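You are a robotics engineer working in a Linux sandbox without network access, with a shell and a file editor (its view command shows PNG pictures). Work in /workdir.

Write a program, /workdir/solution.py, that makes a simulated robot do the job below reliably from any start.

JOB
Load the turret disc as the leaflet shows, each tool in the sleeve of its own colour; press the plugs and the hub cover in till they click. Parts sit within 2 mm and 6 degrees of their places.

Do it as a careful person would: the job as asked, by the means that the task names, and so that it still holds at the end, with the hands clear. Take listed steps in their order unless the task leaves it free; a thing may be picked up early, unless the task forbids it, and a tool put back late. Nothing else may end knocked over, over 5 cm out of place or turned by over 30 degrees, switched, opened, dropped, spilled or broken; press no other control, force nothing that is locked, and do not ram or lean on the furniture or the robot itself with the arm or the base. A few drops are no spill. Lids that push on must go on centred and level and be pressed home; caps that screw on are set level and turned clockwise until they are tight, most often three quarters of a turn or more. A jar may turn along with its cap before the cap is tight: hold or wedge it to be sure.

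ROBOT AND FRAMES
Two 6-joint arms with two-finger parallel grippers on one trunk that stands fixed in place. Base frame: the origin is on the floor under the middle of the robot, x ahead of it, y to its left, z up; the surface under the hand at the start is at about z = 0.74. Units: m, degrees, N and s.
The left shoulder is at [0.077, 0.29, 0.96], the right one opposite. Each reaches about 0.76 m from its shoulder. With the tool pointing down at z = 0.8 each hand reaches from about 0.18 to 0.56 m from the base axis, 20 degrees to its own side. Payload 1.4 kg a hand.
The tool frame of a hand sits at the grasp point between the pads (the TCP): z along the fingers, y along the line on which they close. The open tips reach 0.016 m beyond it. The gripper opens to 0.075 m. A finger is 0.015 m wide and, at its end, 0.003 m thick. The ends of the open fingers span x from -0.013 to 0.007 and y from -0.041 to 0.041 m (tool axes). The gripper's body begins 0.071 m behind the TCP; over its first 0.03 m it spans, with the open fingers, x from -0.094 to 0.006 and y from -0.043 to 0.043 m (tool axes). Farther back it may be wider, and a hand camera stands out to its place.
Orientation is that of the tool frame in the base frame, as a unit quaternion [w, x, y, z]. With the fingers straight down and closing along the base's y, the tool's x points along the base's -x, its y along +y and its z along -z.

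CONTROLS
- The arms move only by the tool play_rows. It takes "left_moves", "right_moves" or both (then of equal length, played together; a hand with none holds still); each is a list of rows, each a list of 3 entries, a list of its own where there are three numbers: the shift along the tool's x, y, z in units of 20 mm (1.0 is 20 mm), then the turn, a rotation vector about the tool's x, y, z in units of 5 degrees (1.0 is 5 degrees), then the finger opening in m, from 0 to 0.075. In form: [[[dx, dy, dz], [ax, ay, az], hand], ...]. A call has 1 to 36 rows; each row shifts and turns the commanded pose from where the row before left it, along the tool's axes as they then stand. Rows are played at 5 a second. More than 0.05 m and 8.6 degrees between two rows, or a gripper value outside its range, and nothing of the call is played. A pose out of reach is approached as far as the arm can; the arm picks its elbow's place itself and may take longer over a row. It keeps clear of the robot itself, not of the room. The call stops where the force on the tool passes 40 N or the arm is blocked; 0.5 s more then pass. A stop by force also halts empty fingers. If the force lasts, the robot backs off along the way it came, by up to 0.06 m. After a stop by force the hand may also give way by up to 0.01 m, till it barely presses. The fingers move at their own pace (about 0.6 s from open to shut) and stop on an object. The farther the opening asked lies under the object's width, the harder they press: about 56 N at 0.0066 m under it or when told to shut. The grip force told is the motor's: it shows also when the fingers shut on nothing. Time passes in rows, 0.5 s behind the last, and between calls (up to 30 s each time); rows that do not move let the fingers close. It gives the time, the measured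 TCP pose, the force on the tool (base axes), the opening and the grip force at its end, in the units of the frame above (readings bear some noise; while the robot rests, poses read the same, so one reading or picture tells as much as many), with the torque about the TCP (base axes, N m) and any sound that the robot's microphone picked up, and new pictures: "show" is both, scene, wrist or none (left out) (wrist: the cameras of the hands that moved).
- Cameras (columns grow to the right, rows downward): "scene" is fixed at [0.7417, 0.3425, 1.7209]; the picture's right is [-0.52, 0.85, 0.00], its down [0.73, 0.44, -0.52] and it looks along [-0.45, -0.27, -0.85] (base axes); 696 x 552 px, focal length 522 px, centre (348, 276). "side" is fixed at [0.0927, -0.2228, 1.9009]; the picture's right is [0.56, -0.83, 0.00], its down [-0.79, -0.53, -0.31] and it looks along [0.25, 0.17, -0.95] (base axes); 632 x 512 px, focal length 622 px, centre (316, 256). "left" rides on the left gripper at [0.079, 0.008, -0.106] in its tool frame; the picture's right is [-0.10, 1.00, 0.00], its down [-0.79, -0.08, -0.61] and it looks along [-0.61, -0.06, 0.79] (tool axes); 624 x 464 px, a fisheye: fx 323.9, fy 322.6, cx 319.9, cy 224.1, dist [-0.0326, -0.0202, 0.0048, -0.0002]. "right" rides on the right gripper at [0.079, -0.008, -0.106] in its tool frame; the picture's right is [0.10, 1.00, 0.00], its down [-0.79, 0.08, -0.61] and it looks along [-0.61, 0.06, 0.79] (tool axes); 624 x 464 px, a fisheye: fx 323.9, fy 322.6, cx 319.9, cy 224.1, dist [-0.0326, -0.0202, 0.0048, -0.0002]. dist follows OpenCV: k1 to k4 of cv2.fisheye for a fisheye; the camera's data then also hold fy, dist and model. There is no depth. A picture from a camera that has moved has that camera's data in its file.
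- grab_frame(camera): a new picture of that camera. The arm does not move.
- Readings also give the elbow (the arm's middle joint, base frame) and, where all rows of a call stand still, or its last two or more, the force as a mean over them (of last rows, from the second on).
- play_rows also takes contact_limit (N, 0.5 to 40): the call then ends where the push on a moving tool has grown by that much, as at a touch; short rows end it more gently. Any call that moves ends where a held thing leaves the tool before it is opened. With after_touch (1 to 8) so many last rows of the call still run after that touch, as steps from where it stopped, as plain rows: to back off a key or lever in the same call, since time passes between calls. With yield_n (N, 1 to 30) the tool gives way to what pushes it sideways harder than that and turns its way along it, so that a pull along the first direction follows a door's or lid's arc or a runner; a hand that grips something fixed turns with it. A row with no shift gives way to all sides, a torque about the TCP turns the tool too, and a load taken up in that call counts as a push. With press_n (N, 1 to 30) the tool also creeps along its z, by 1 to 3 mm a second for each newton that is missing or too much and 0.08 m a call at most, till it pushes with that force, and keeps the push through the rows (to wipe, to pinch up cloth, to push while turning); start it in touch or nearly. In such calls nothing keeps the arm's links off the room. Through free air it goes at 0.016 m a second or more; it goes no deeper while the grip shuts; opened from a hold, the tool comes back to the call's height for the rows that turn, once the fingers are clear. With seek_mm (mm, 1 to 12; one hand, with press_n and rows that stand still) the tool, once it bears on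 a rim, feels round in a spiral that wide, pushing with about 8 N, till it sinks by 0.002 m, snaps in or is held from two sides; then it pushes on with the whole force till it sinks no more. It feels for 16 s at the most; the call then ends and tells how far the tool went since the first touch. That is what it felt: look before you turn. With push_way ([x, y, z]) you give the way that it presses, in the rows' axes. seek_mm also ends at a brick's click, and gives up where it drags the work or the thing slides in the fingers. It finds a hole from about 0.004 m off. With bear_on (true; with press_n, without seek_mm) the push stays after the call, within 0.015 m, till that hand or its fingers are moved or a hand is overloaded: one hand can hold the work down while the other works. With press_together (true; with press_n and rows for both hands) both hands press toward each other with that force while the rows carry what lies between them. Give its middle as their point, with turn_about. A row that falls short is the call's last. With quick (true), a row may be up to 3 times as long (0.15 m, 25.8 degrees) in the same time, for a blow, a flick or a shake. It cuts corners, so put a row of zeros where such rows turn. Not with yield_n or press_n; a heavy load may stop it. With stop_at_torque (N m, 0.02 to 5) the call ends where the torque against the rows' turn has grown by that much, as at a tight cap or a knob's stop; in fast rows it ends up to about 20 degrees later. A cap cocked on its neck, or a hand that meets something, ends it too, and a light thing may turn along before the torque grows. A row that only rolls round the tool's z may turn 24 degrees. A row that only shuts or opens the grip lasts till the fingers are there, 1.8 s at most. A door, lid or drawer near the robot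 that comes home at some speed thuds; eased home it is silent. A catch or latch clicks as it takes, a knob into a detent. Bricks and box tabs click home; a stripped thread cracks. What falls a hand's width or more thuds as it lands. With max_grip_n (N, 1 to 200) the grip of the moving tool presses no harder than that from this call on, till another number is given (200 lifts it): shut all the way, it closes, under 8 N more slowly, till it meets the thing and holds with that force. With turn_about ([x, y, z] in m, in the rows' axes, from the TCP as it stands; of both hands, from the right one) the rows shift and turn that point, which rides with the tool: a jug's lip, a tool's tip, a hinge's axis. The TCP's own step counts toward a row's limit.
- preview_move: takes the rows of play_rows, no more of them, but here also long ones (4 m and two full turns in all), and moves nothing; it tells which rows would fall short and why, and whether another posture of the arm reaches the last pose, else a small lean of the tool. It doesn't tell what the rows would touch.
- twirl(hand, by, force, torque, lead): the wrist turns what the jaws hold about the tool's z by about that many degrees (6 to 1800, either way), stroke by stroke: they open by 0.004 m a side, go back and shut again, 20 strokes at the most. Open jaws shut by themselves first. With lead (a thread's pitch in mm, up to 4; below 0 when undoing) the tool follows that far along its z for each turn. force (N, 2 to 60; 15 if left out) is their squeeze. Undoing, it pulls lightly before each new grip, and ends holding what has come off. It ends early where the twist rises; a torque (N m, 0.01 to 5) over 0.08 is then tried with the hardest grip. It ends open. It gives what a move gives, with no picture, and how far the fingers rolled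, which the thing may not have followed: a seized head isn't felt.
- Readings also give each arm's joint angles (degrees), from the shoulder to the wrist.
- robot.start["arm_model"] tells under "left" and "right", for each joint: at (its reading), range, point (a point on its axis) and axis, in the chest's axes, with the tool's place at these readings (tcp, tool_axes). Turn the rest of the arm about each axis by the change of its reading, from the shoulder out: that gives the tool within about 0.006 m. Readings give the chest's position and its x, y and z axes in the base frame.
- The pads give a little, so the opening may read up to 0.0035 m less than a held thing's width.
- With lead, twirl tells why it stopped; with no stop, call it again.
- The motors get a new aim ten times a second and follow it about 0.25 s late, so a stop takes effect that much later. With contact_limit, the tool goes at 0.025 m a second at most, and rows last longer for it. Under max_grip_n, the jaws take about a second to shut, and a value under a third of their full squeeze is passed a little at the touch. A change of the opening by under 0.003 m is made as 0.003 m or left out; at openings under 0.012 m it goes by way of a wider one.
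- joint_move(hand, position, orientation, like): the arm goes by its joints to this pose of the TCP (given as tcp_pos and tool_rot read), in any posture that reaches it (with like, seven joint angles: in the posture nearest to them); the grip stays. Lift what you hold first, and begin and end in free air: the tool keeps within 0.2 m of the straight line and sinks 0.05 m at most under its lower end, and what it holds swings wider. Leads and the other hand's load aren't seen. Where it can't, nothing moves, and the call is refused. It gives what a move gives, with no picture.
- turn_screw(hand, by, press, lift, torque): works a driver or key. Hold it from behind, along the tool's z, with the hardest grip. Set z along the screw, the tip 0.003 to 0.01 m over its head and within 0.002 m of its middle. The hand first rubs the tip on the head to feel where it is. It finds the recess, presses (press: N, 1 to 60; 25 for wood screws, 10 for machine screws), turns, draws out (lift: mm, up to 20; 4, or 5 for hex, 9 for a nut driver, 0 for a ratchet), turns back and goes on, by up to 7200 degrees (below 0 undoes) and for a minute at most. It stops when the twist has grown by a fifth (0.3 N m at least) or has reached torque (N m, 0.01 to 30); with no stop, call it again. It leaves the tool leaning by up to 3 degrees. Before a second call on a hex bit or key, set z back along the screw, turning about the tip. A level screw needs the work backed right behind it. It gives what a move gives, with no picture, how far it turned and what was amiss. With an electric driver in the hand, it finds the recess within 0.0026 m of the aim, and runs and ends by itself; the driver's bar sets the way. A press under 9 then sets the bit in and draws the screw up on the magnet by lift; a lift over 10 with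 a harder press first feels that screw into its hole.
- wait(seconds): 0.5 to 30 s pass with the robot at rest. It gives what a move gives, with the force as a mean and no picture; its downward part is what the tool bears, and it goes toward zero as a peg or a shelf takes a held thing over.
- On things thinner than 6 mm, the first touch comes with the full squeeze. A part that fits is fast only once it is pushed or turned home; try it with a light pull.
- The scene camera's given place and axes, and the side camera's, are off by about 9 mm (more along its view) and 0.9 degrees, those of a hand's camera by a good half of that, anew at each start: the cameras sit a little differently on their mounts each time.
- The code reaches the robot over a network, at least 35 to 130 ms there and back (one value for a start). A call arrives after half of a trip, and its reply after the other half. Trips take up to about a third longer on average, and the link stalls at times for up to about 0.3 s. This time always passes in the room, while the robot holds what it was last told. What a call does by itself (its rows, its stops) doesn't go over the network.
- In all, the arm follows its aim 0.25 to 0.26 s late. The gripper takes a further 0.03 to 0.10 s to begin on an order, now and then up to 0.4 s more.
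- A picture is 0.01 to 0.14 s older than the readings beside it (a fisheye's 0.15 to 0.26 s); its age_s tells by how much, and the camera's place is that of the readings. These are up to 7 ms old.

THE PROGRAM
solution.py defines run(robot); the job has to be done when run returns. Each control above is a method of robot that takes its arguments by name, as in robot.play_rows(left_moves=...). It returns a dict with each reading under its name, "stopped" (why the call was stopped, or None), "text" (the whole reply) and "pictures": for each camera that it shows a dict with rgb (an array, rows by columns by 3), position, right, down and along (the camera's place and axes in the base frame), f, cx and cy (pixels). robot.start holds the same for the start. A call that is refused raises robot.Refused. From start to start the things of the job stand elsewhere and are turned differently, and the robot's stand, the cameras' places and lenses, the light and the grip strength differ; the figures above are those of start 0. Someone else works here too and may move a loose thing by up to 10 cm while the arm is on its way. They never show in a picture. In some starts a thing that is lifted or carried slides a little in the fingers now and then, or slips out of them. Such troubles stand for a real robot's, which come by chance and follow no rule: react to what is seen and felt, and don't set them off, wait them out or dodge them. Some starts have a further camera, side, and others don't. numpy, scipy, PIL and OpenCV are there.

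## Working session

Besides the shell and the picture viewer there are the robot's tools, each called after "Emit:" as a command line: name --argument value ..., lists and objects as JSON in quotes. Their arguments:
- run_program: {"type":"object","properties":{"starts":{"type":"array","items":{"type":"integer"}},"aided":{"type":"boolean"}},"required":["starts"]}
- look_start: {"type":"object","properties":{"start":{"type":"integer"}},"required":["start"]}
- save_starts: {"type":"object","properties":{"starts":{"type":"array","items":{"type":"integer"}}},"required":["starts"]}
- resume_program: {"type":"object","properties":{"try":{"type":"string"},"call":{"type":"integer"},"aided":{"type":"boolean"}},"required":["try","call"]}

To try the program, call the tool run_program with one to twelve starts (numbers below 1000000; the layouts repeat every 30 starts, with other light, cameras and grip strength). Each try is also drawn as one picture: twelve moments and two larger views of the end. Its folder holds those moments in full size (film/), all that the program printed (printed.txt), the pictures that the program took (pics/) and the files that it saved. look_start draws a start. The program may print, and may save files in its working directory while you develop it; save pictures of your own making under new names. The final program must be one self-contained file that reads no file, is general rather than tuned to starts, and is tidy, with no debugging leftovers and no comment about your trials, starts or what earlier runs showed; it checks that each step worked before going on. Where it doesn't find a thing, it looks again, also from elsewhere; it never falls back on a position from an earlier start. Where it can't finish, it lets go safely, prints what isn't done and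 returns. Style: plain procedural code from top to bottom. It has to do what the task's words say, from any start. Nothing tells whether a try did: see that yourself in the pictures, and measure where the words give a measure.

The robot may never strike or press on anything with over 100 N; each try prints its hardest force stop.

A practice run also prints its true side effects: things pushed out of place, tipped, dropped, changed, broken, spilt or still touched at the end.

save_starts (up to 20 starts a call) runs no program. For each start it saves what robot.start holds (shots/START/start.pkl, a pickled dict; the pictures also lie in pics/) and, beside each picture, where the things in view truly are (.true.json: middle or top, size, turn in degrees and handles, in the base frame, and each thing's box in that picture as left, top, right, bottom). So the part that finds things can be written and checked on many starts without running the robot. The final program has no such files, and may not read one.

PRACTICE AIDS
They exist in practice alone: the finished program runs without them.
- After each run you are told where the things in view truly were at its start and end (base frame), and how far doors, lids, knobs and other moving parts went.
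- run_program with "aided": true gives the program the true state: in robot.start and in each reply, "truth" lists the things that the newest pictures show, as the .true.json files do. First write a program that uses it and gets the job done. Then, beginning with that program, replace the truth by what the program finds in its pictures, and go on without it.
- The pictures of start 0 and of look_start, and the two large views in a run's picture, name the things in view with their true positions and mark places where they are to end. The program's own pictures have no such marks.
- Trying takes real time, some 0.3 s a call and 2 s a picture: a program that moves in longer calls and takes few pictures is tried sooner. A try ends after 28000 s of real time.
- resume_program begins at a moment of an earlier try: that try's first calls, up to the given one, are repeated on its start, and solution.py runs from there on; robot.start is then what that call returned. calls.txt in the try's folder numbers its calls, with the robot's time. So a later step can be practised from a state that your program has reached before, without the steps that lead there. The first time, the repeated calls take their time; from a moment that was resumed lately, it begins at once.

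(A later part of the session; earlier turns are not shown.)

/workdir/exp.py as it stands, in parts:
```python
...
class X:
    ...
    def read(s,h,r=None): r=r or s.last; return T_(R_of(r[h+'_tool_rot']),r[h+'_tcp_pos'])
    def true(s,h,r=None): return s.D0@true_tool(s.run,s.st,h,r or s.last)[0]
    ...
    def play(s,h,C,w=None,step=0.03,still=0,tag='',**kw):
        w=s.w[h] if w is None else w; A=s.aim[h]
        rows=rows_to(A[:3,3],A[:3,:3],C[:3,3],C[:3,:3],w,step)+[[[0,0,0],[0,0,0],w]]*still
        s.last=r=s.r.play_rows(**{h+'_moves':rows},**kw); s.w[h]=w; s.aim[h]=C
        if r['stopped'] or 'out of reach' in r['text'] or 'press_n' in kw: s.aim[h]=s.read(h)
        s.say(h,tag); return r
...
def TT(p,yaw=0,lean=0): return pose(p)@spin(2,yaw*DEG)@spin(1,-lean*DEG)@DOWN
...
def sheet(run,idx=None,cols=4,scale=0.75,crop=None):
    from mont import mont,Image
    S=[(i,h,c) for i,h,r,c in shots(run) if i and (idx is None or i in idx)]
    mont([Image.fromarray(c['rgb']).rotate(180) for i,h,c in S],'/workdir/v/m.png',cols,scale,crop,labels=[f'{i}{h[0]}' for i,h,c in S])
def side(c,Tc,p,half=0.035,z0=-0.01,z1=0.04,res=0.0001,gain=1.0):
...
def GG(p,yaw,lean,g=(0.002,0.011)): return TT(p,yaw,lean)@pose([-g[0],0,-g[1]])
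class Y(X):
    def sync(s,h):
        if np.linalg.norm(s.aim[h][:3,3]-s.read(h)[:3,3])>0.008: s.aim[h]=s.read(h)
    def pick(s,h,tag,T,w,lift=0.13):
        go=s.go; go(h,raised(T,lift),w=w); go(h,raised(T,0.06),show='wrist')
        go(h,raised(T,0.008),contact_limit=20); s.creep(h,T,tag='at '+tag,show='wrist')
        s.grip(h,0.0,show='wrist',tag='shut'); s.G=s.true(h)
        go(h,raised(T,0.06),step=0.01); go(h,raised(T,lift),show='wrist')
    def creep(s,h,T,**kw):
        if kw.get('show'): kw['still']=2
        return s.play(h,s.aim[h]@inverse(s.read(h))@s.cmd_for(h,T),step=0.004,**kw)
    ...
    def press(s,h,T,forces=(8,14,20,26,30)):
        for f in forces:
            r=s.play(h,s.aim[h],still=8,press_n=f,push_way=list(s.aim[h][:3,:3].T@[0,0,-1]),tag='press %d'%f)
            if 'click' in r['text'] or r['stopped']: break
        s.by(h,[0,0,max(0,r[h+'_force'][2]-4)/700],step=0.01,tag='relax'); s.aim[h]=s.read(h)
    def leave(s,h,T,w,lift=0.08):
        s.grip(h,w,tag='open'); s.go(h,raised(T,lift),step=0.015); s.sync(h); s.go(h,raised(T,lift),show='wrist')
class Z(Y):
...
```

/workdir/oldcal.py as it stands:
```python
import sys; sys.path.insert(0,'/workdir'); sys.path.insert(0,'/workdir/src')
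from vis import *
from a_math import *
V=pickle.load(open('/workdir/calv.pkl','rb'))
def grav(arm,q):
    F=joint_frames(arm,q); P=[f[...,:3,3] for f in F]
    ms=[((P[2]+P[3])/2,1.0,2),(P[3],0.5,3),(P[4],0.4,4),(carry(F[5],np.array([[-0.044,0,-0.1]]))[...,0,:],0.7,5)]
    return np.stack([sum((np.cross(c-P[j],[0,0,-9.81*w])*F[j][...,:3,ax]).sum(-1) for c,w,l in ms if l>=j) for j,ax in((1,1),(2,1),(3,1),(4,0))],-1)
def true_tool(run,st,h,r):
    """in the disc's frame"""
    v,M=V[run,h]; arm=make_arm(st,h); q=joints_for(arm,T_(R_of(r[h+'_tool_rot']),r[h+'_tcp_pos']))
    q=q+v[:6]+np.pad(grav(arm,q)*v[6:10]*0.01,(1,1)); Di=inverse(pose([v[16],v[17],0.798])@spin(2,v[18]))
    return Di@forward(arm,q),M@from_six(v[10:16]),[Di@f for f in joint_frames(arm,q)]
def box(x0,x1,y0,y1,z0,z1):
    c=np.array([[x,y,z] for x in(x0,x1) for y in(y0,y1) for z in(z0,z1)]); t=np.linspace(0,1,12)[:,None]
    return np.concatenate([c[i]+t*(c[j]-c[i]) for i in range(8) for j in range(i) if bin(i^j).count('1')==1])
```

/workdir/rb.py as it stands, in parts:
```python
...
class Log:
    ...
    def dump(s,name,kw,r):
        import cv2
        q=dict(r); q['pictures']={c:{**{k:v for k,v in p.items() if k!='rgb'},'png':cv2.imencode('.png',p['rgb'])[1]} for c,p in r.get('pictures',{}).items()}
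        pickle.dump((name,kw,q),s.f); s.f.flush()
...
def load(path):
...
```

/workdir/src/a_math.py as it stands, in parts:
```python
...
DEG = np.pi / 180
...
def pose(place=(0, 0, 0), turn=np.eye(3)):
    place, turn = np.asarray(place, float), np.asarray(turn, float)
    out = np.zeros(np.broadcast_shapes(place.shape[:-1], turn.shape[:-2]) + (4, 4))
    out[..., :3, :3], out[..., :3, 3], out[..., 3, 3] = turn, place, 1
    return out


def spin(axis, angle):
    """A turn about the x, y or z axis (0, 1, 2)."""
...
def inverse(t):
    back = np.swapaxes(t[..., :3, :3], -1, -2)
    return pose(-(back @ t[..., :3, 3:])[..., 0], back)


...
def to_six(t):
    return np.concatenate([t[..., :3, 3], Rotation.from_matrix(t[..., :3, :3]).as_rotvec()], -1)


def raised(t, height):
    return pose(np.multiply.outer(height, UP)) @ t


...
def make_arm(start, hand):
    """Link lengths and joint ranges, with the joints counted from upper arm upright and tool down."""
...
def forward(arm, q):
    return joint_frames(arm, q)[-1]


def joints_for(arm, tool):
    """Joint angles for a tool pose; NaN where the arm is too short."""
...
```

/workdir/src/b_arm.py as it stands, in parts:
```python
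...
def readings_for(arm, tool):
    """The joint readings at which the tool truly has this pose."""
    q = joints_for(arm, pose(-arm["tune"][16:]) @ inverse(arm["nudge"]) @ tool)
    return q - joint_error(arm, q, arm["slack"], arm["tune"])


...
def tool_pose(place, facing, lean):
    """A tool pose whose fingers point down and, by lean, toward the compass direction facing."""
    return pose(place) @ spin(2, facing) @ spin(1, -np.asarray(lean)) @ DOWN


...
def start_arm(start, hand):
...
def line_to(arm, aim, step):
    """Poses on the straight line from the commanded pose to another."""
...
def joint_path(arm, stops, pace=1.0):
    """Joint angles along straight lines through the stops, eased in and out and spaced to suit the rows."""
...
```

Emit:
run_program --starts '[0]'

```text
start 0: the program ran to its end; ended at 535 s after 182 calls; force stops 0; side effects: none; picture: runs/016_start0/film.png
truly, at the start (base frame, m): tool holder middle [0.206, 0.378, 0.775], turned 22.0 degrees; red reducing sleeve middle [0.309, -0.335, 0.758], turned 128.0 degrees; spotting drill middle [0.44, -0.458, 0.786], turned -90.0 degrees; tool holder middle [0.303, 0.087, 0.775], turned -164.0 degrees; blue reducing sleeve middle [0.501, -0.256, 0.758], turned -49.0 degrees; twist drill middle [0.44, -0.296, 0.798], turned -90.0 degrees; tool holder middle [0.222, 0.148, 0.775], turned 26.0 degrees; green reducing sleeve middle [0.443, -0.5, 0.758], turned -2.0 degrees; reamer middle [0.44, -0.404, 0.794], turned -90.0 degrees; tool holder middle [0.239, 0.28, 0.775], turned -114.0 degrees; white reducing sleeve middle [0.214, -0.251, 0.758], turned -145.0 degrees; countersink middle [0.529, -0.085, 0.782], turned -177.0 degrees; tool holder middle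 [0.525, 0.227, 0.775], turned 104.0 degrees; orange reducing sleeve middle [0.322, -0.452, 0.758], turned 24.0 degrees; bar stop middle [0.416, -0.183, 0.778], turned 165.0 degrees; blanking plug middle [0.208, -0.139, 0.753], turned 153.0 degrees
truly, at the end (base frame, m): tool holder middle [0.206, 0.378, 0.775], turned 22.0 degrees; red reducing sleeve middle [0.385, 0.04, 0.844], turned 157.0 degrees; spotting drill middle [0.325, -0.008, 0.805], turned 145.0 degrees; tool holder middle [0.303, 0.087, 0.775], turned -164.0 degrees; blue reducing sleeve middle [0.501, -0.256, 0.758], turned -49.0 degrees; twist drill middle [0.44, -0.296, 0.798], turned -90.0 degrees; tool holder middle [0.38, 0.035, 0.799], turned 90.0 degrees; green reducing sleeve middle [0.443, -0.5, 0.758], turned -2.0 degrees; reamer middle [0.44, -0.404, 0.794], turned -90.0 degrees; tool holder middle [0.239, 0.28, 0.775], turned -114.0 degrees; white reducing sleeve middle [0.214, -0.251, 0.758], turned -145.0 degrees; countersink middle [0.529, -0.085, 0.782], turned -177.0 degrees; tool holder middle [0.525, 0.227, 0.775], turned 104.0 degrees; orange reducing sleeve middle [0.322, -0.452, 0.758], turned 24.0 degrees; bar stop middle [0.416, -0.183, 0.778], turned 165.0 degrees; blanking plug middle [0.208, -0.139, 0.753], turned 153.0 degrees
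```

```bash
cd /workdir; cat runs/016_start0/out.txt | cut -c1-520 | head -70
```

```text
6 at plug l [493.2  61.6 773.8] F [0.9, -0.5, 2.2] w 0.0325 0.0 t 12.6 
7 shut l [492.8  60.  774.1] F [1.2, -0.4, 1.5] w 0.0204 56.4 t 13.6 
15  l [442.6   5.9 823.3] F [1.9, 0.5, 9.9] w 0.0204 56.2 t 42.0 the left tool went since the first touch: [-0.0004, -0.0004, 0.0001]
    plug (3, 0, 0) hover [ 2.7 -0.4 14.1] end [ 2.7 -5.1 -1.3] [1.9, 0.5, 9.9] 18.9 s
21  l [435.3  10.8 834.2] F [2.2, -0.3, 9.7] w 0.0204 56.6 t 66.9 the left tool went since the first touch: [-0.0007, -0.0008, 0.0009]
    plug (-3, 0, 0) hover [-2.2 -0.9 18.6] end [-4.6 -0.2  9.6] [2.2, -0.3, 9.7] 18.4 s
27  l [440.1  16.7 833.5] F [-1.9, 0.2, 8.5] w 0.0204 56.2 t 91.7 the left tool went since the first touch: [-0.0002, -0.0003, 0.0007]
    plug (0, 3, 0) hover [ 0.3  5.5 13.3] end [0.2 5.6 8.9] [-1.9, 0.2, 8.5] 18.0 s
33  l [445.1   8.1 824.8] F [-0.1, 0.3, 0.9] w 0.0207 56.1 t 114.1 the left tool went since the first touch: [0.0041, 0.0, -0.0096] | stopped in row 3 (left hand): it sank and bears again, or is held from two sides; the commanded pose is now the measured one
    plug (0, -3, 0) hover [-1.6 -3.5 13. ] end [ 5.1 -3.   0.2] [-0.1, 0.3, 0.9] 15.6 s
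    plug (0, 0, 0) hover [ 0.7 -0.3 13.5] end [-1.2  0.9 11.6] [0.2, 0.8, 1.2]
40 open l [440.2  10.6 834.3] F [-1.3, 0.4, -0.2] w 0.0398 0.0 t 122.9 
46 at holder l [220.6 150.2 798.1] F [0.1, 0.0, 0.5] w 0.0646 0.1 t 133.8 
47 shut l [220.1 151.  797.2] F [0.0, 0.2, 1.1] w 0.0439 55.8 t 135.8 
55  l [378.7  31.8 856.8] F [3.3, 1.2, 7.4] w 0.0439 55.2 t 163.9 the left tool went since the first touch: [-0.0018, -0.0011, -0.0002]
    holder (3, 0, 0) hover [ 2.5  1.3 37.4] end [ 0.7 -3.2 31.8] [3.3, 1.2, 7.4] 18.2 s
61  l [371.6  31.2 857.2] F [3.9, 1.3, 6.8] w 0.0439 55.5 t 187.7 the left tool went since the first touch: [-0.0016, -0.001, 0.0001]
    holder (-3, 0, 0) hover [-2.4  0.2 39.8] end [-6.4 -3.8 32.2] [3.9, 1.3, 6.8] 18.2 s
67  l [377.9  35.6 821.2] F [1.7, -1.2, 1.1] w 0.0439 56.2 t 200.1 the left tool went since the first touch: [0.0003, -0.0003, -0.0116] | stopped in row 3 (left hand): it sank and bears again, or is held from two sides; the commanded pose is now the measured one
    holder (0, 3, 0) hover [-0.4  3.7 38.5] end [-0.1  0.6 -3.8] [1.7, -1.2, 1.1] 6.8 s
73  l [375.6  28.5 856.8] F [4.0, -0.7, 7.5] w 0.0439 55.4 t 223.8 the left tool went since the first touch: [-0.002, -0.0009, 0.0001]
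    holder (0, -3, 0) hover [ 0.1 -3.2 40.8] end [-2.4 -6.5 31.8] [4.0, -0.7, 7.5] 18.0 s
79  l [376.6  32.9 826.1] F [7.3, -0.5, 8.4] w 0.0439 55.8 t 249.7 the left tool went since the first touch: [-0.0002, -0.0004, -0.0011]
    holder (0, 0, 5) hover [-0.2  0.3 41.1] end [-1.4 -2.1  1.1] [7.3, -0.5, 8.4] 20.0 s
85  l [376.5  33.6 825.1] F [9.1, -0.9, 6.6] w 0.0439 55.7 t 276.9 the left tool went since the first touch: [-0.0003, 0.0, -0.0009]
    holder (0, 0, -5) hover [-0.2 -0.6 40.6] end [-1.5 -1.4  0.1] [9.1, -0.9, 6.6] 20.4 s
91  l [375.6  33.1 826.4] F [6.3, 0.9, 7.9] w 0.0439 56.4 t 303.9 the left tool went since the first touch: [-0.0004, -0.0003, -0.0007]
    holder (0, 0, 9) hover [-1.   0.1 37.8] end [-2.4 -1.9  1.4] [6.3, 0.9, 7.9] 20.0 s
    holder (0, 0, 0) hover [ 0.3  1.  38.4] end [-1.  -0.2 -0. ] [2.9, -1.9, 4.2]
98 open l [378.6  32.7 819.8] F [-1.1, 0.4, 0.3] w 0.0579 0.1 t 315.1 
105 at sleeve r [ 309.2 -335.   780.6] F [0.3, -0.1, 0.9] w 0.0499 0.1 t 328.2 
106 shut r [ 308.7 -334.7  780.3] F [-2.0, -0.5, -0.7] w 0.031 56.3 t 329.7 
114  r [381.9  33.6 853.4] F [-1.2, 1.1, 9.9] w 0.031 56.5 t 360.1 the right tool went since the first touch: [-0.0002, -0.0008, 0.0001]
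    sleeve (3, 0, 0) hover [ 1.8 -1.  24.4] end [ 1.1 -1.2  0.2] [-1.2, 1.1, 9.9] 19.0 s
120  r [379.9  35.2 855.1] F [1.3, 0.8, 0.0] w 0.031 55.9 t 371.7 the right tool went since the first touch: [0.0011, 0.0006, -0.0113] | stopped in row 3 (right hand): it sank and bears again, or is held from two sides; the commanded pose is now the measured one
    sleeve (-3, 0, 0) hover [-2.   1.3 30.2] end [-0.9  0.4  1.9] [1.3, 0.8, 0.0] 5.7 s
126  r [378.1  41.1 874.1] F [-4.4, -7.6, 7.4] w 0.0309 56.2 t 395.3 the right tool went since the first touch: [-0.0004, 0.0011, 0.0001]
    sleeve (0, 3, 0) hover [ 0.3  4.4 29.6] end [-2.7  6.4 21. ] [-4.4, -7.6, 7.4] 18.0 s
132  r [379.8  35.8 854.9] F [0.7, 0.4, 0.3] w 0.0307 56.2 t 408.5 the right tool went since the first touch: [-0.0001, 0.0038, -0.0208] | stopped in row 3 (right hand): it sank and bears again, or is held from two sides; the commanded pose is now the measured one
    sleeve (0, -3, 0) hover [ 0.5 -2.5 30.7] end [-0.9  1.   1.7] [0.7, 0.4, 0.3] 7.1 s
    sleeve (0, 0, 0) hover [-0.8 -0.2 24.9] end [ 2.1  0.6 19.9] [-1.0, 0.4, -2.6]
139 open r [382.1  35.4 873.8] F [-0.8, -1.2, -0.4] w 0.0498 0.2 t 417.0 
146 at spot r [ 434.6 -456.7  811.1] F [-0.5, -0.1, 1.1] w 0.0398 0.1 t 431.1 
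147 shut r [ 434.7 -456.2  810.2] F [0.7, -0.8, 1.0] w 0.009 56.2 t 432.3 
155  r [373.8  21.6 900.6] F [2.7, 3.9, 2.3] w 0.009 56.2 t 455.8 the right tool went since the first touch: [-0.0056, -0.0091, -0.0242] | stopped in row 3 (right hand): it sank and bears again, or is held from two sides; the commanded pose is now the measured one
    spot (3, 0, 0) hover [ 1.4 -1.7 46.1] end [ -4.6 -10.8  22.5] [2.7, 3.9, 2.3] 11.2 s
161  r [375.4  37.9 894.4] F [0.4, -2.0, 10.3] w 0.0092 55.8 t 480.2 the right tool went since the first touch: [0.0055, 0.0081, -0.0044]
    spot (-3, 0, 0) hover [-2.1 -0.  38.6] end [-3.   5.5 16.2] [0.4, -2.0, 10.3] 18.8 s
167  r [384.4  43.7 887.1] F [1.1, 0.7, 1.1] w 0.009 55.7 t 494.6 the right tool went since the first touch: [0.0067, 0.0069, -0.0065] | stopped in row 3 (right hand): it sank and bears again, or is held from two sides; the commanded pose is now the measured one
    spot (0, 3, 0) hover [-0.2  2.9 36.7] end [ 6.  11.3  8.9] [1.1, 0.7, 1.1] 8.0 s
173  r [377.4  28.7 869.9] F [-0.6, -1.3, 9.9] w 0.0092 55.9 t 521.0 the right tool went since the first touch: [-0.0001, -0.0008, -0.0009]
    spot (0, -3, 0) hover [-0.1 -3.3 38.5] end [-1.  -3.7 -8.2] [-0.6, -1.3, 9.9] 20.8 s
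    spot (0, 0, 0) hover [-0.6  0.8 39.7] end [-1.6 -0.6 -5.9] [-1.3, -0.9, 5.4]
180 open r [375.6  31.9 863.3] F [1.6, 1.5, 1.0] w 0.04 0.1 t 531.6 
```

```bash
cd /workdir
cat > solution.py <<'E'
import sys,pickle; sys.path.insert(0,'/workdir')
from rb import Log
for f in ('a_math','b_arm'): exec(open('/workdir/src/%s.py'%f).read())
def run(robot):
    sys.stdout=open('out.txt','w',buffering=1)
    robot=Log(robot); job=dict(robot=robot,arms=[start_arm(robot.start,h) for h in HANDS],clicked=False)
    rng=np.random.default_rng(1); out=[]
    def go(arm,az,rad,z,turn,lean):
        a=az*DEG*arm['side']; q=readings_for(arm,tool_pose([arm['base'][0]+rad*np.cos(a),arm['base'][1]+rad*np.sin(a),z],a+turn*DEG*arm['side'],lean*DEG))
        play(job,arm,forward(arm,joint_path(arm,np.array([joints_for(arm,arm['aim']),q])))); return q
    for arm in job['arms']: go(arm,45,0.26,1.02,0,0)
    for arm in job['arms']:
        for p in ((-35,0.36,0.92,10,5),(-35,0.47,0.92,-10,15)):
            q0=go(arm,*p); q=q0
            for k in range(45):
                if k<20: qn=q0+np.sin(k*2*np.pi/10+np.arange(6))*np.array([1,1,1.5,2.5,2.5,2.5])*DEG; n=3
                else: qn=q0+rng.normal(size=6)*np.array([0.4,0.4,0.6,1,1,1])*DEG; n=[1,3,6][k%3]
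                a=arm['joints']; r=play(job,arm,forward(arm,np.linspace(q,qn,n+1)[1:])); q=qn
                out.append((arm['hand'],p,k,n,qn,a,arm['joints']))
        go(arm,45,0.26,1.02,0,0)
    pickle.dump(out,open('o.pkl','wb'))
E
```

```text
(no output)
```

Emit:
run_program --starts '[0]'

```text
start 0: the program ran to its end; ended at 251 s after 188 calls; force stops 0; side effects: none; picture: runs/017_start0/film.png
truly, at the start (base frame, m): tool holder middle [0.206, 0.378, 0.775], turned 22.0 degrees; red reducing sleeve middle [0.309, -0.335, 0.758], turned 128.0 degrees; spotting drill middle [0.44, -0.458, 0.786], turned -90.0 degrees; tool holder middle [0.303, 0.087, 0.775], turned -164.0 degrees; blue reducing sleeve middle [0.501, -0.256, 0.758], turned -49.0 degrees; twist drill middle [0.44, -0.296, 0.798], turned -90.0 degrees; tool holder middle [0.222, 0.148, 0.775], turned 26.0 degrees; green reducing sleeve middle [0.443, -0.5, 0.758], turned -2.0 degrees; reamer middle [0.44, -0.404, 0.794], turned -90.0 degrees; tool holder middle [0.239, 0.28, 0.775], turned -114.0 degrees; white reducing sleeve middle [0.214, -0.251, 0.758], turned -145.0 degrees; countersink middle [0.529, -0.085, 0.782], turned -177.0 degrees; tool holder middle [0.525, 0.227, 0.775], turned 104.0 degrees; orange reducing sleeve middle [0.322, -0.452, 0.758], turned 24.0 degrees; bar stop middle [0.416, -0.183, 0.778], turned 165.0 degrees; blanking plug middle [0.208, -0.139, 0.753], turned 153.0 degrees
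truly, at the end (base frame, m): tool holder middle [0.206, 0.378, 0.775], turned 22.0 degrees; red reducing sleeve middle [0.309, -0.335, 0.758], turned 128.0 degrees; spotting drill middle [0.44, -0.458, 0.786], turned -90.0 degrees; tool holder middle [0.303, 0.087, 0.775], turned -164.0 degrees; blue reducing sleeve middle [0.501, -0.256, 0.758], turned -49.0 degrees; twist drill middle [0.44, -0.296, 0.798], turned -90.0 degrees; tool holder middle [0.222, 0.148, 0.775], turned 26.0 degrees; green reducing sleeve middle [0.443, -0.5, 0.758], turned -2.0 degrees; reamer middle [0.44, -0.404, 0.794], turned -90.0 degrees; tool holder middle [0.239, 0.28, 0.775], turned -114.0 degrees; white reducing sleeve middle [0.214, -0.251, 0.758], turned -145.0 degrees; countersink middle [0.529, -0.085, 0.782], turned -177.0 degrees; tool holder middle [0.525, 0.227, 0.775], turned 104.0 degrees; orange reducing sleeve middle [0.322, -0.452, 0.758], turned 24.0 degrees; bar stop middle [0.416, -0.183, 0.778], turned 165.0 degrees; blanking plug middle [0.208, -0.139, 0.753], turned 153.0 degrees
```

```bash
cd /workdir; cat > plot.py <<'E'
import numpy as np, cv2
COL=[(200,0,0),(0,140,0),(0,0,220),(200,120,0),(160,0,160),(0,150,150),(0,0,0)]
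def panel(series,title='',W=300,H=220,lim=None,line=False):
    im=np.full((H,W,3),255,np.uint8); X=np.concatenate([s[0] for s in series]); Y=np.concatenate([s[1] for s in series])
    x0,x1,y0,y1=lim or (np.nanmin(X),np.nanmax(X)+1e-9,np.nanmin(Y),np.nanmax(Y)+1e-9)
    f=lambda x,y:(int(8+(x-x0)/(x1-x0)*(W-16)),int(H-8-(y-y0)/(y1-y0)*(H-28)))
    cv2.line(im,f(x0,0),f(x1,0),(200,200,200)); cv2.line(im,f(0,y0),f(0,y1),(200,200,200)); cv2.rectangle(im,(0,0),(W-1,H-1),(150,150,150))
    for k,(x,y) in enumerate(series):
        p=[f(a,b) for a,b in zip(x,y) if np.isfinite(a+b)]
        for q in p: cv2.circle(im,q,2,COL[k%7],-1)
        if line: cv2.polylines(im,[np.array(p)],False,COL[k%7])
    cv2.putText(im,'%s x%.3g..%.3g y%.3g..%.3g'%(title,x0,x1,y0,y1),(3,13),0,0.36,(0,0,0)); return im
def grid(ims,cols,out='/workdir/v/m.png'):
    H=max(i.shape[0] for i in ims);W=max(i.shape[1] for i in ims); o=np.zeros((H*((len(ims)+cols-1)//cols),W*min(cols,len(ims)),3),np.uint8)
    for k,i in enumerate(ims): o[k//cols*H:k//cols*H+i.shape[0],k%cols*W:k%cols*W+i.shape[1]]=i
    cv2.imwrite(out,o[...,::-1])
E
python - <<'E'
from plot import *; import pickle
o=pickle.load(open('runs/017_start0/o.pkl','rb')); D=180/np.pi; ims=[]
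for b in range(4):
    s=o[b*45:(b+1)*45]; c=np.array([x[4] for x in s])*D; a=np.array([x[5] for x in s])*D; e=np.array([x[6] for x in s])*D; n=np.array([x[3] for x in s]); k=np.arange(45)
    for j in range(6):
        ims.append(panel([((c-a)[m,j],(c-e)[m,j]) for m in (k<20,(k>=20)&(n==1),(k>=20)&(n==3),(k>=20)&(n==6))],'j%d'%(j+1),260,190))
grid(ims,6)
E
```

```text
(no output)
```

View /workdir/v/m.png

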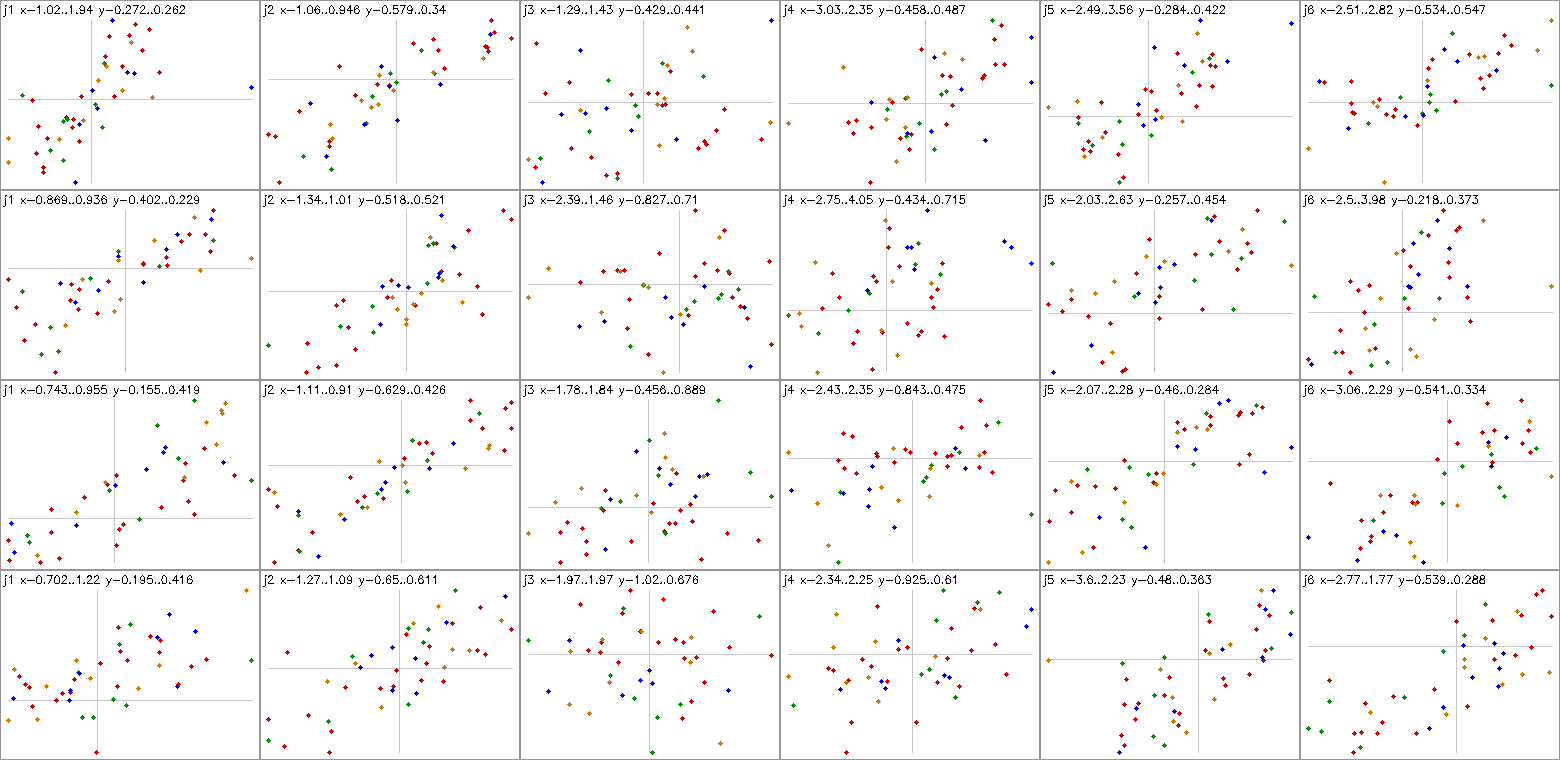

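```bash
cd /workdir; python - <<'E'
from oldcal import *; from plot import *
o=pickle.load(open('runs/017_start0/o.pkl','rb')); st=pickle.load(open('shots/0/start.pkl','rb')); ims=[]
for b in range(4):
    s=o[b*45:(b+1)*45]; arm=make_arm(st,s[0][0]); c,a,e=[np.array([x[i] for x in s]) for i in (4,5,6)]
    C,A,E=[forward(arm,x) for x in (c,a,e)]; err=(E-C)[:,:3,3]*1000; mv=(C-A)[:,:3,3]*1000
    az=c[0,0]; R=spin(2,az)[:3,:3]; err=err@R; mv=mv@R; rot=to_six(inverse(C)@E)[:,3:]/DEG
    print('err sd',err.std(0),'repeat sd',(err[11:20]-err[1:10]).std(0)/1.41,'rot',rot.std(0),'jrep',((e-c)[11:20]-(e-c)[1:10]).std(0)/1.41/DEG, 'autocorr',[round(np.corrcoef(err[1:,i],err[:-1,i])[0,1],2) for i in range(3)])
    for i in range(3): ims.append(panel([(np.arange(45),err[:,i]),(np.arange(45),mv[:,i]/5)],'xyz'[i],500,200,line=True))
grid(ims,3)
E
```

```text
err sd [0.915  0.954  1.4385] repeat sd [0.5754 0.3024 0.5264] rot [0.1698 0.275  0.2644] jrep [0.0592 0.0846 0.2028 0.145  0.0735 0.103 ] autocorr [np.float64(0.15), np.float64(-0.05), np.float64(0.18)]
err sd [0.6296 1.1301 1.4303] repeat sd [0.3517 0.5324 0.7003] rot [0.1972 0.2477 0.2114] jrep [0.0758 0.1666 0.3374 0.261  0.0986 0.1024] autocorr [np.float64(0.12), np.float64(-0.12), np.float64(0.42)]
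err sd [0.8528 0.9115 1.67  ] repeat sd [0.6063 0.3739 0.6073] rot [0.2104 0.2682 0.2622] jrep [0.0808 0.1071 0.1195 0.133  0.1059 0.0848] autocorr [np.float64(0.2), np.float64(0.24), np.float64(0.07)]
err sd [0.8553 0.9898 1.7313] repeat sd [0.5364 0.6986 1.7378] rot [0.2133 0.3097 0.2394] jrep [0.0816 0.2116 0.358  0.2852 0.0667 0.1566] autocorr [np.float64(0.31), np.float64(-0.13), np.float64(0.03)]
```

View /workdir/v/m.png

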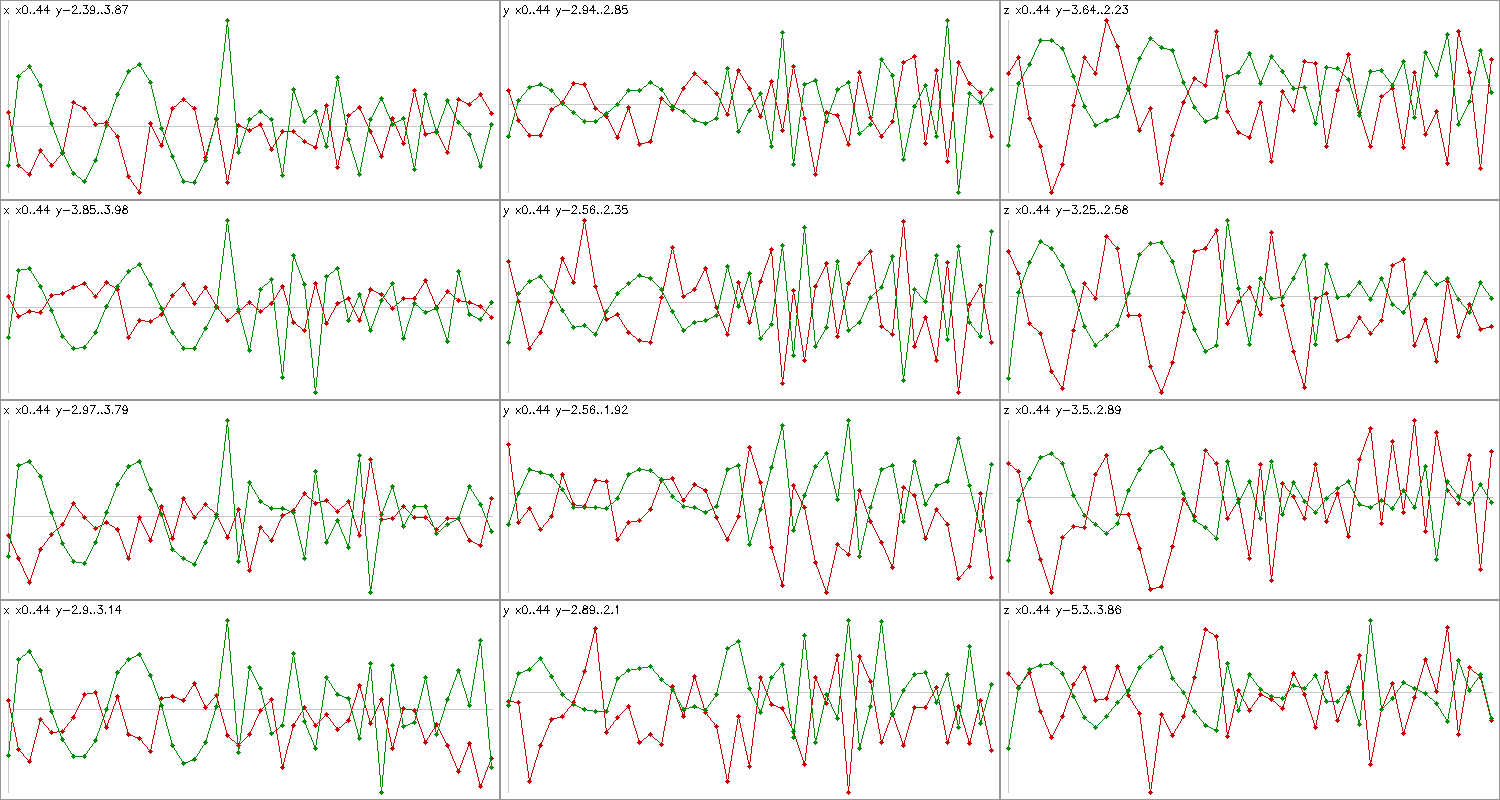

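```bash
cd /workdir; cat > solution.py <<'E'
import sys,pickle; sys.path.insert(0,'/workdir')
from rb import Log
for f in ('a_math','b_arm'): exec(open('/workdir/src/%s.py'%f).read())
def run(robot):
    sys.stdout=open('out.txt','w',buffering=1)
    robot=Log(robot); job=dict(robot=robot,arms=[start_arm(robot.start,h) for h in HANDS],clicked=False)
    rng=np.random.default_rng(1); out=[]
    def go(arm,az,rad,z,turn,lean):
        a=az*DEG*arm['side']; q=readings_for(arm,tool_pose([arm['base'][0]+rad*np.cos(a),arm['base'][1]+rad*np.sin(a),z],a+turn*DEG*arm['side'],lean*DEG))
        play(job,arm,forward(arm,joint_path(arm,np.array([joints_for(arm,arm['aim']),q])))); return q
    for arm in job['arms']: go(arm,45,0.26,1.02,0,0)
    for arm in job['arms']:
        for p in ((-35,0.36,0.92,10,5),(-35,0.47,0.92,-10,15)):
            T0=forward(arm,go(arm,*p))
            for k in range(12):
                T=pose(rng.normal(size=3)*0.006)@T0; e=[]
                def rec(t=None): e.append((arm['told']-(T if t is None else t))[:3,3]*1000)
                play(job,arm,line_to(arm,raised(T,0.008),0.01)); play(job,arm,line_to(arm,T,0.004)); rec()
                if k%3==0:
                    for i in range(4): play(job,arm,[pose((T-arm['told'])[:3,3]*[1,1,0])@arm['aim']]*2); rec()
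                elif k%3==1:
                    for i in range(2): play(job,arm,[T]*3); rec()
                    for i in range(2): play(job,arm,[pose((T-arm['told'])[:3,3]*[1,1,0.5])@arm['aim']]*2); rec()
                else:
                    n=np.arange(12); amp=0.004*(1-(n+1)/12)**1.5
                    w=pose(amp[:,None]*np.stack([np.cos(n*np.pi/2),np.sin(n*np.pi/2),0*n],1))
                    play(job,arm,w@T); rec()
                    for i in range(3): play(job,arm,w@pose((T-arm['told'])[:3,3]*[0.7,0.7,0.7])@arm['aim']); rec()
                t=arm['told']
                for i in range(2): play(job,arm,line_to(arm,raised(arm['aim'],-0.003),0.0016)); rec(t)
                out.append((k%3,np.array(e)))
        go(arm,45,0.26,1.02,0,0)
    pickle.dump(out,open('o.pkl','wb'))
E
```

```text
(no output)
```

Emit:
run_program --starts '[0]'

```text
start 0: the program ran to its end; ended at 554 s after 392 calls; force stops 0; side effects: none; picture: runs/018_start0/film.png
truly, at the start (base frame, m): tool holder middle [0.206, 0.378, 0.775], turned 22.0 degrees; red reducing sleeve middle [0.309, -0.335, 0.758], turned 128.0 degrees; spotting drill middle [0.44, -0.458, 0.786], turned -90.0 degrees; tool holder middle [0.303, 0.087, 0.775], turned -164.0 degrees; blue reducing sleeve middle [0.501, -0.256, 0.758], turned -49.0 degrees; twist drill middle [0.44, -0.296, 0.798], turned -90.0 degrees; tool holder middle [0.222, 0.148, 0.775], turned 26.0 degrees; green reducing sleeve middle [0.443, -0.5, 0.758], turned -2.0 degrees; reamer middle [0.44, -0.404, 0.794], turned -90.0 degrees; tool holder middle [0.239, 0.28, 0.775], turned -114.0 degrees; white reducing sleeve middle [0.214, -0.251, 0.758], turned -145.0 degrees; countersink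 middle [0.529, -0.085, 0.782], turned -177.0 degrees; tool holder middle [0.525, 0.227, 0.775], turned 104.0 degrees; orange reducing sleeve middle [0.322, -0.452, 0.758], turned 24.0 degrees; bar stop middle [0.416, -0.183, 0.778], turned 165.0 degrees; blanking plug middle [0.208, -0.139, 0.753], turned 153.0 degrees
truly, at the end (base frame, m): tool holder middle [0.206, 0.378, 0.775], turned 22.0 degrees; red reducing sleeve middle [0.309, -0.335, 0.758], turned 128.0 degrees; spotting drill middle [0.44, -0.458, 0.786], turned -90.0 degrees; tool holder middle [0.303, 0.087, 0.775], turned -164.0 degrees; blue reducing sleeve middle [0.501, -0.256, 0.758], turned -49.0 degrees; twist drill middle [0.44, -0.296, 0.798], turned -90.0 degrees; tool holder middle [0.222, 0.148, 0.775], turned 26.0 degrees; green reducing sleeve middle [0.443, -0.5, 0.758], turned -2.0 degrees; reamer middle [0.44, -0.404, 0.794], turned -90.0 degrees; tool holder middle [0.239, 0.28, 0.775], turned -114.0 degrees; white reducing sleeve middle [0.214, -0.251, 0.758], turned -145.0 degrees; countersink middle [0.529, -0.085, 0.782], turned -177.0 degrees; tool holder middle [0.525, 0.227, 0.775], turned 104.0 degrees; orange reducing sleeve middle [0.322, -0.452, 0.758], turned 24.0 degrees; bar stop middle [0.416, -0.183, 0.778], turned 165.0 degrees; blanking plug middle [0.208, -0.139, 0.753], turned 153.0 degrees
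```

```bash
cd /workdir; python - <<'E'
import pickle,numpy as np
np.set_printoptions(precision=2,suppress=True,linewidth=200)
o=pickle.load(open('runs/018_start0/o.pkl','rb'))
for m in range(3):
    e=np.array([x[1] for x in o if x[0]==m]); print(m,'radial rms',np.sqrt((e[...,:2]**2).sum(-1).mean(0)),'z mean',e[...,2].mean(0),'sd',e[...,2].std(0))
for x in o[:6]+o[24:27]: print(x[0],' | '.join('%.1f %.1f %.1f'%tuple(v) for v in x[1]))
E
```

```text
0 radial rms [1.87 0.91 0.6  0.73 0.7  1.11 0.95] z mean [-2.16 -2.76 -2.87 -2.95 -3.1  -1.56 -4.88] sd [3.05 3.13 2.91 2.58 2.39 1.13 1.06]
1 radial rms [2.3  2.19 2.19 0.8  0.81 0.9  0.88] z mean [-2.01 -2.12 -2.13 -2.41 -1.25 -1.42 -4.08] sd [2.66 2.67 2.67 1.7  0.92 0.82 1.19]
2 radial rms [2.   1.78 0.76 0.73 0.83 0.97 1.01] z mean [-2.57 -3.79 -1.18 -0.35 -0.26 -1.9  -4.58] sd [2.97 2.11 0.78 0.71 0.96 1.27 1.42]
0 -0.1 -1.1 2.3 | -0.0 -0.6 1.8 | 0.2 -0.1 1.3 | -0.6 1.3 -1.0 | -0.6 1.2 -0.9 | 1.1 -0.5 -0.5 | 1.7 -1.2 -2.5
1 -0.1 0.2 -1.1 | -0.1 0.2 -1.1 | -0.1 0.2 -1.1 | -0.1 0.1 -1.1 | 0.1 -0.2 -0.1 | 1.2 -0.5 -1.0 | 1.0 0.0 -3.2
2 0.9 -0.3 1.7 | 0.1 0.1 -0.5 | 0.5 0.8 -0.7 | -0.4 -0.3 0.2 | 0.4 -1.0 -0.1 | -0.2 -0.1 -2.0 | -0.5 0.1 -4.3
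0 0.1 -0.7 1.5 | -0.1 0.3 1.0 | -0.1 0.3 1.0 | -0.1 0.3 1.0 | -0.4 -0.3 0.2 | 0.6 -0.9 -0.6 | 0.6 -0.8 -4.7
1 1.2 -0.3 0.9 | 1.2 -0.3 0.9 | 1.1 -0.3 0.9 | -0.7 0.6 -1.6 | -0.7 0.8 -1.5 | 1.0 -1.2 -1.0 | 1.1 -1.3 -3.0
2 0.8 -1.2 1.3 | -0.1 -1.0 -2.0 | 0.4 0.3 -0.2 | 0.1 0.3 -0.3 | -0.5 -0.0 -0.9 | 1.5 -0.6 -0.7 | 1.2 -0.2 -2.7
0 0.3 -0.8 1.8 | -0.3 0.2 2.0 | -0.3 0.2 1.9 | -0.4 0.2 1.9 | 0.6 -0.3 0.8 | 0.5 0.5 -1.7 | 0.2 0.5 -4.5
1 -0.1 0.6 1.7 | -0.2 0.6 1.7 | -0.2 0.6 1.7 | 0.2 0.8 1.3 | -0.8 -1.3 -1.5 | 0.0 0.3 -1.8 | -0.2 0.0 -4.6
2 -0.4 -0.8 -0.0 | -0.3 -0.4 -0.9 | 0.1 -0.2 -0.0 | 0.3 -0.7 -0.8 | 0.2 0.0 0.4 | 0.2 0.2 -1.0 | -0.1 0.0 -4.8
```

```bash
cd /workdir
cat >> exp.py <<'E'
    def helix(s,h,T,up,tag,off=(0,0,0),rad=0.002,per=5,n=30,depth=0.009,twist=0,show='none'):
        T0=T; T=pose(T[:3,3]+[off[0]/1000,off[1]/1000,0])@spin(2,off[2]*DEG)@pose(turn=T[:3,:3])
        s.go(h,raised(T,up+0.025),step=0.015); s.sync(h); s.go(h,raised(T,up+0.012),step=0.004); s.creep(h,raised(T,up+0.006)); s.creep(h,raised(T,up+0.003))
        e=np.round((s.true(h)[:3,3]-T0[:3,3])*1000-[0,0,up*1000],1); k=np.arange(1,n+1); A=s.aim[h]
        amp=rad*np.minimum(1,np.minimum(k,n-k)/2.5); a=k*2*np.pi/per
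        P=pose(A[:3,3]+np.stack([amp*np.cos(a),amp*np.sin(a),-k/n*(depth+0.002)],1))@spin(2,twist*DEG*amp/rad*np.sin(a*0.6))@pose(turn=A[:3,:3])
        st=to_six(inverse(np.concatenate([A[None],P[:-1]]))@P)
        s.last=r=s.r.play_rows(**{h+'_moves':[[(v[:3]/0.02).tolist(),(v[3:]/5/DEG).tolist(),s.w[h]] for v in st]},show=show); s.aim[h]=P[-1]
        f=np.round((s.true(h)[:3,3]-T0[:3,3])*1000-[0,0,up*1000],1)
        print('   ',tag,off,'r',rad,'hover',e,'end',f,r[h+'_force'],'IN' if f[2]<-4 else '--')
E
cat > solution.py <<'E'
import sys; sys.path.insert(0,'/workdir')
from exp import *
def run(robot):
    x=Z(robot); go=x.go
    go('left',TT([0.28,0.3,1.0])); go('right',TT([0.28,-0.3,1.0]))
    OFF=((2.5,0,0),(-2.5,0,0),(0,2.5,0),(0,-2.5,0))
    def tests(h,T,up,tag):
        for rad in (0.002,0.0035):
            for off in OFF: x.helix(h,T,up,tag,off,rad)
    h='left'; x.pick(h,'plug',GG([0.4935,0.060,0.7655],-45,18),0.032)
    T=GG([0.441,0.010,0.803+0.0105],-45,18); go(h,raised(T,0.08)); tests(h,T,0.012,'plug')
    x.helix(h,T,0.012,'plug'); x.press(h,T); x.leave(h,T,0.04)
    g=(-0.003,0.003); x.pick(h,'holder',GG([0.222,0.148,0.798],-64,0,g),0.065)
    T=GG([0.381,0.035,0.803+0.019],0,0,g); go(h,raised(T,0.08)); tests(h,T,0.036,'holder')
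    x.helix(h,T,0.036,'holder'); go(h,raised(T,0.01),contact_limit=15)
    for tw in (4,-4,7,-7):
        Tt=pose(T[:3,3])@spin(2,tw*DEG)@pose(turn=T[:3,:3]); go(h,raised(Tt,0.012),step=0.004); go(h,raised(Tt,-0.005),step=0.003,tag='pin %d'%tw)
    go(h,raised(T,0.012),step=0.004); go(h,raised(T,-0.005),step=0.003,tag='pin 0')
    x.leave(h,T,0.058); go(h,TT([0.28,0.3,1.0]))
    h='right'; x.pick(h,'sleeve',GG([0.309,-0.335,0.774],-5,12),0.05)
    T=GG([0.381,0.035,0.803+0.034+0.005],45,12); go(h,raised(T,0.08)); tests(h,T,0.026,'sleeve')
    x.helix(h,T,0.026,'sleeve'); go(h,raised(T,-0.004),contact_limit=12,tag='down'); x.leave(h,T,0.05); go(h,TT([0.28,-0.3,1.0]))
    x.pick(h,'spot',GG([0.44,-0.458,0.747+0.065],-22,15,g),0.04)
    T=GG([0.381,0.035,0.811+0.065],45,15,g); go(h,raised(T,0.08)); tests(h,T,0.036,'spot')
    x.helix(h,T,0.036,'spot'); go(h,raised(T,-0.02),contact_limit=12,tag='down'); x.leave(h,T,0.04)
E
```

```text
(no output)
```

Emit:
run_program --starts '[0]'

```text
start 0: the program ran to its end; ended at 527 s after 247 calls; force stops 0; side effects: none; picture: runs/019_start0/film.png
truly, at the start (base frame, m): tool holder middle [0.206, 0.378, 0.775], turned 22.0 degrees; red reducing sleeve middle [0.309, -0.335, 0.758], turned 128.0 degrees; spotting drill middle [0.44, -0.458, 0.786], turned -90.0 degrees; tool holder middle [0.303, 0.087, 0.775], turned -164.0 degrees; blue reducing sleeve middle [0.501, -0.256, 0.758], turned -49.0 degrees; twist drill middle [0.44, -0.296, 0.798], turned -90.0 degrees; tool holder middle [0.222, 0.148, 0.775], turned 26.0 degrees; green reducing sleeve middle [0.443, -0.5, 0.758], turned -2.0 degrees; reamer middle [0.44, -0.404, 0.794], turned -90.0 degrees; tool holder middle [0.239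, 0.28, 0.775], turned -114.0 degrees; white reducing sleeve middle [0.214, -0.251, 0.758], turned -145.0 degrees; countersink middle [0.529, -0.085, 0.782], turned -177.0 degrees; tool holder middle [0.525, 0.227, 0.775], turned 104.0 degrees; orange reducing sleeve middle [0.322, -0.452, 0.758], turned 24.0 degrees; bar stop middle [0.416, -0.183, 0.778], turned 165.0 degrees; blanking plug middle [0.208, -0.139, 0.753], turned 153.0 degrees
truly, at the end (base frame, m): tool holder middle [0.206, 0.378, 0.775], turned 22.0 degrees; red reducing sleeve middle [0.376, 0.031, 0.845], turned -174.0 degrees; spotting drill middle [0.392, 0.049, 0.877], turned -25.0 degrees; tool holder middle [0.303, 0.087, 0.775], turned -164.0 degrees; blue reducing sleeve middle [0.501, -0.256, 0.758], turned -49.0 degrees; twist drill middle [0.44, -0.296, 0.798], turned -90.0 degrees; tool holder middle [0.38, 0.035, 0.799], turned 90.0 degrees; green reducing sleeve middle [0.443, -0.5, 0.758], turned -2.0 degrees; reamer middle [0.44, -0.404, 0.794], turned -90.0 degrees; tool holder middle [0.239, 0.28, 0.775], turned -114.0 degrees; white reducing sleeve middle [0.214, -0.251, 0.758], turned -145.0 degrees; countersink middle [0.529, -0.085, 0.782], turned -177.0 degrees; tool holder middle [0.525, 0.227, 0.775], turned 104.0 degrees; orange reducing sleeve middle [0.322, -0.452, 0.758], turned 24.0 degrees; bar stop middle [0.416, -0.183, 0.778], turned 165.0 degrees; blanking plug middle [0.208, -0.139, 0.753], turned 153.0 degrees
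```

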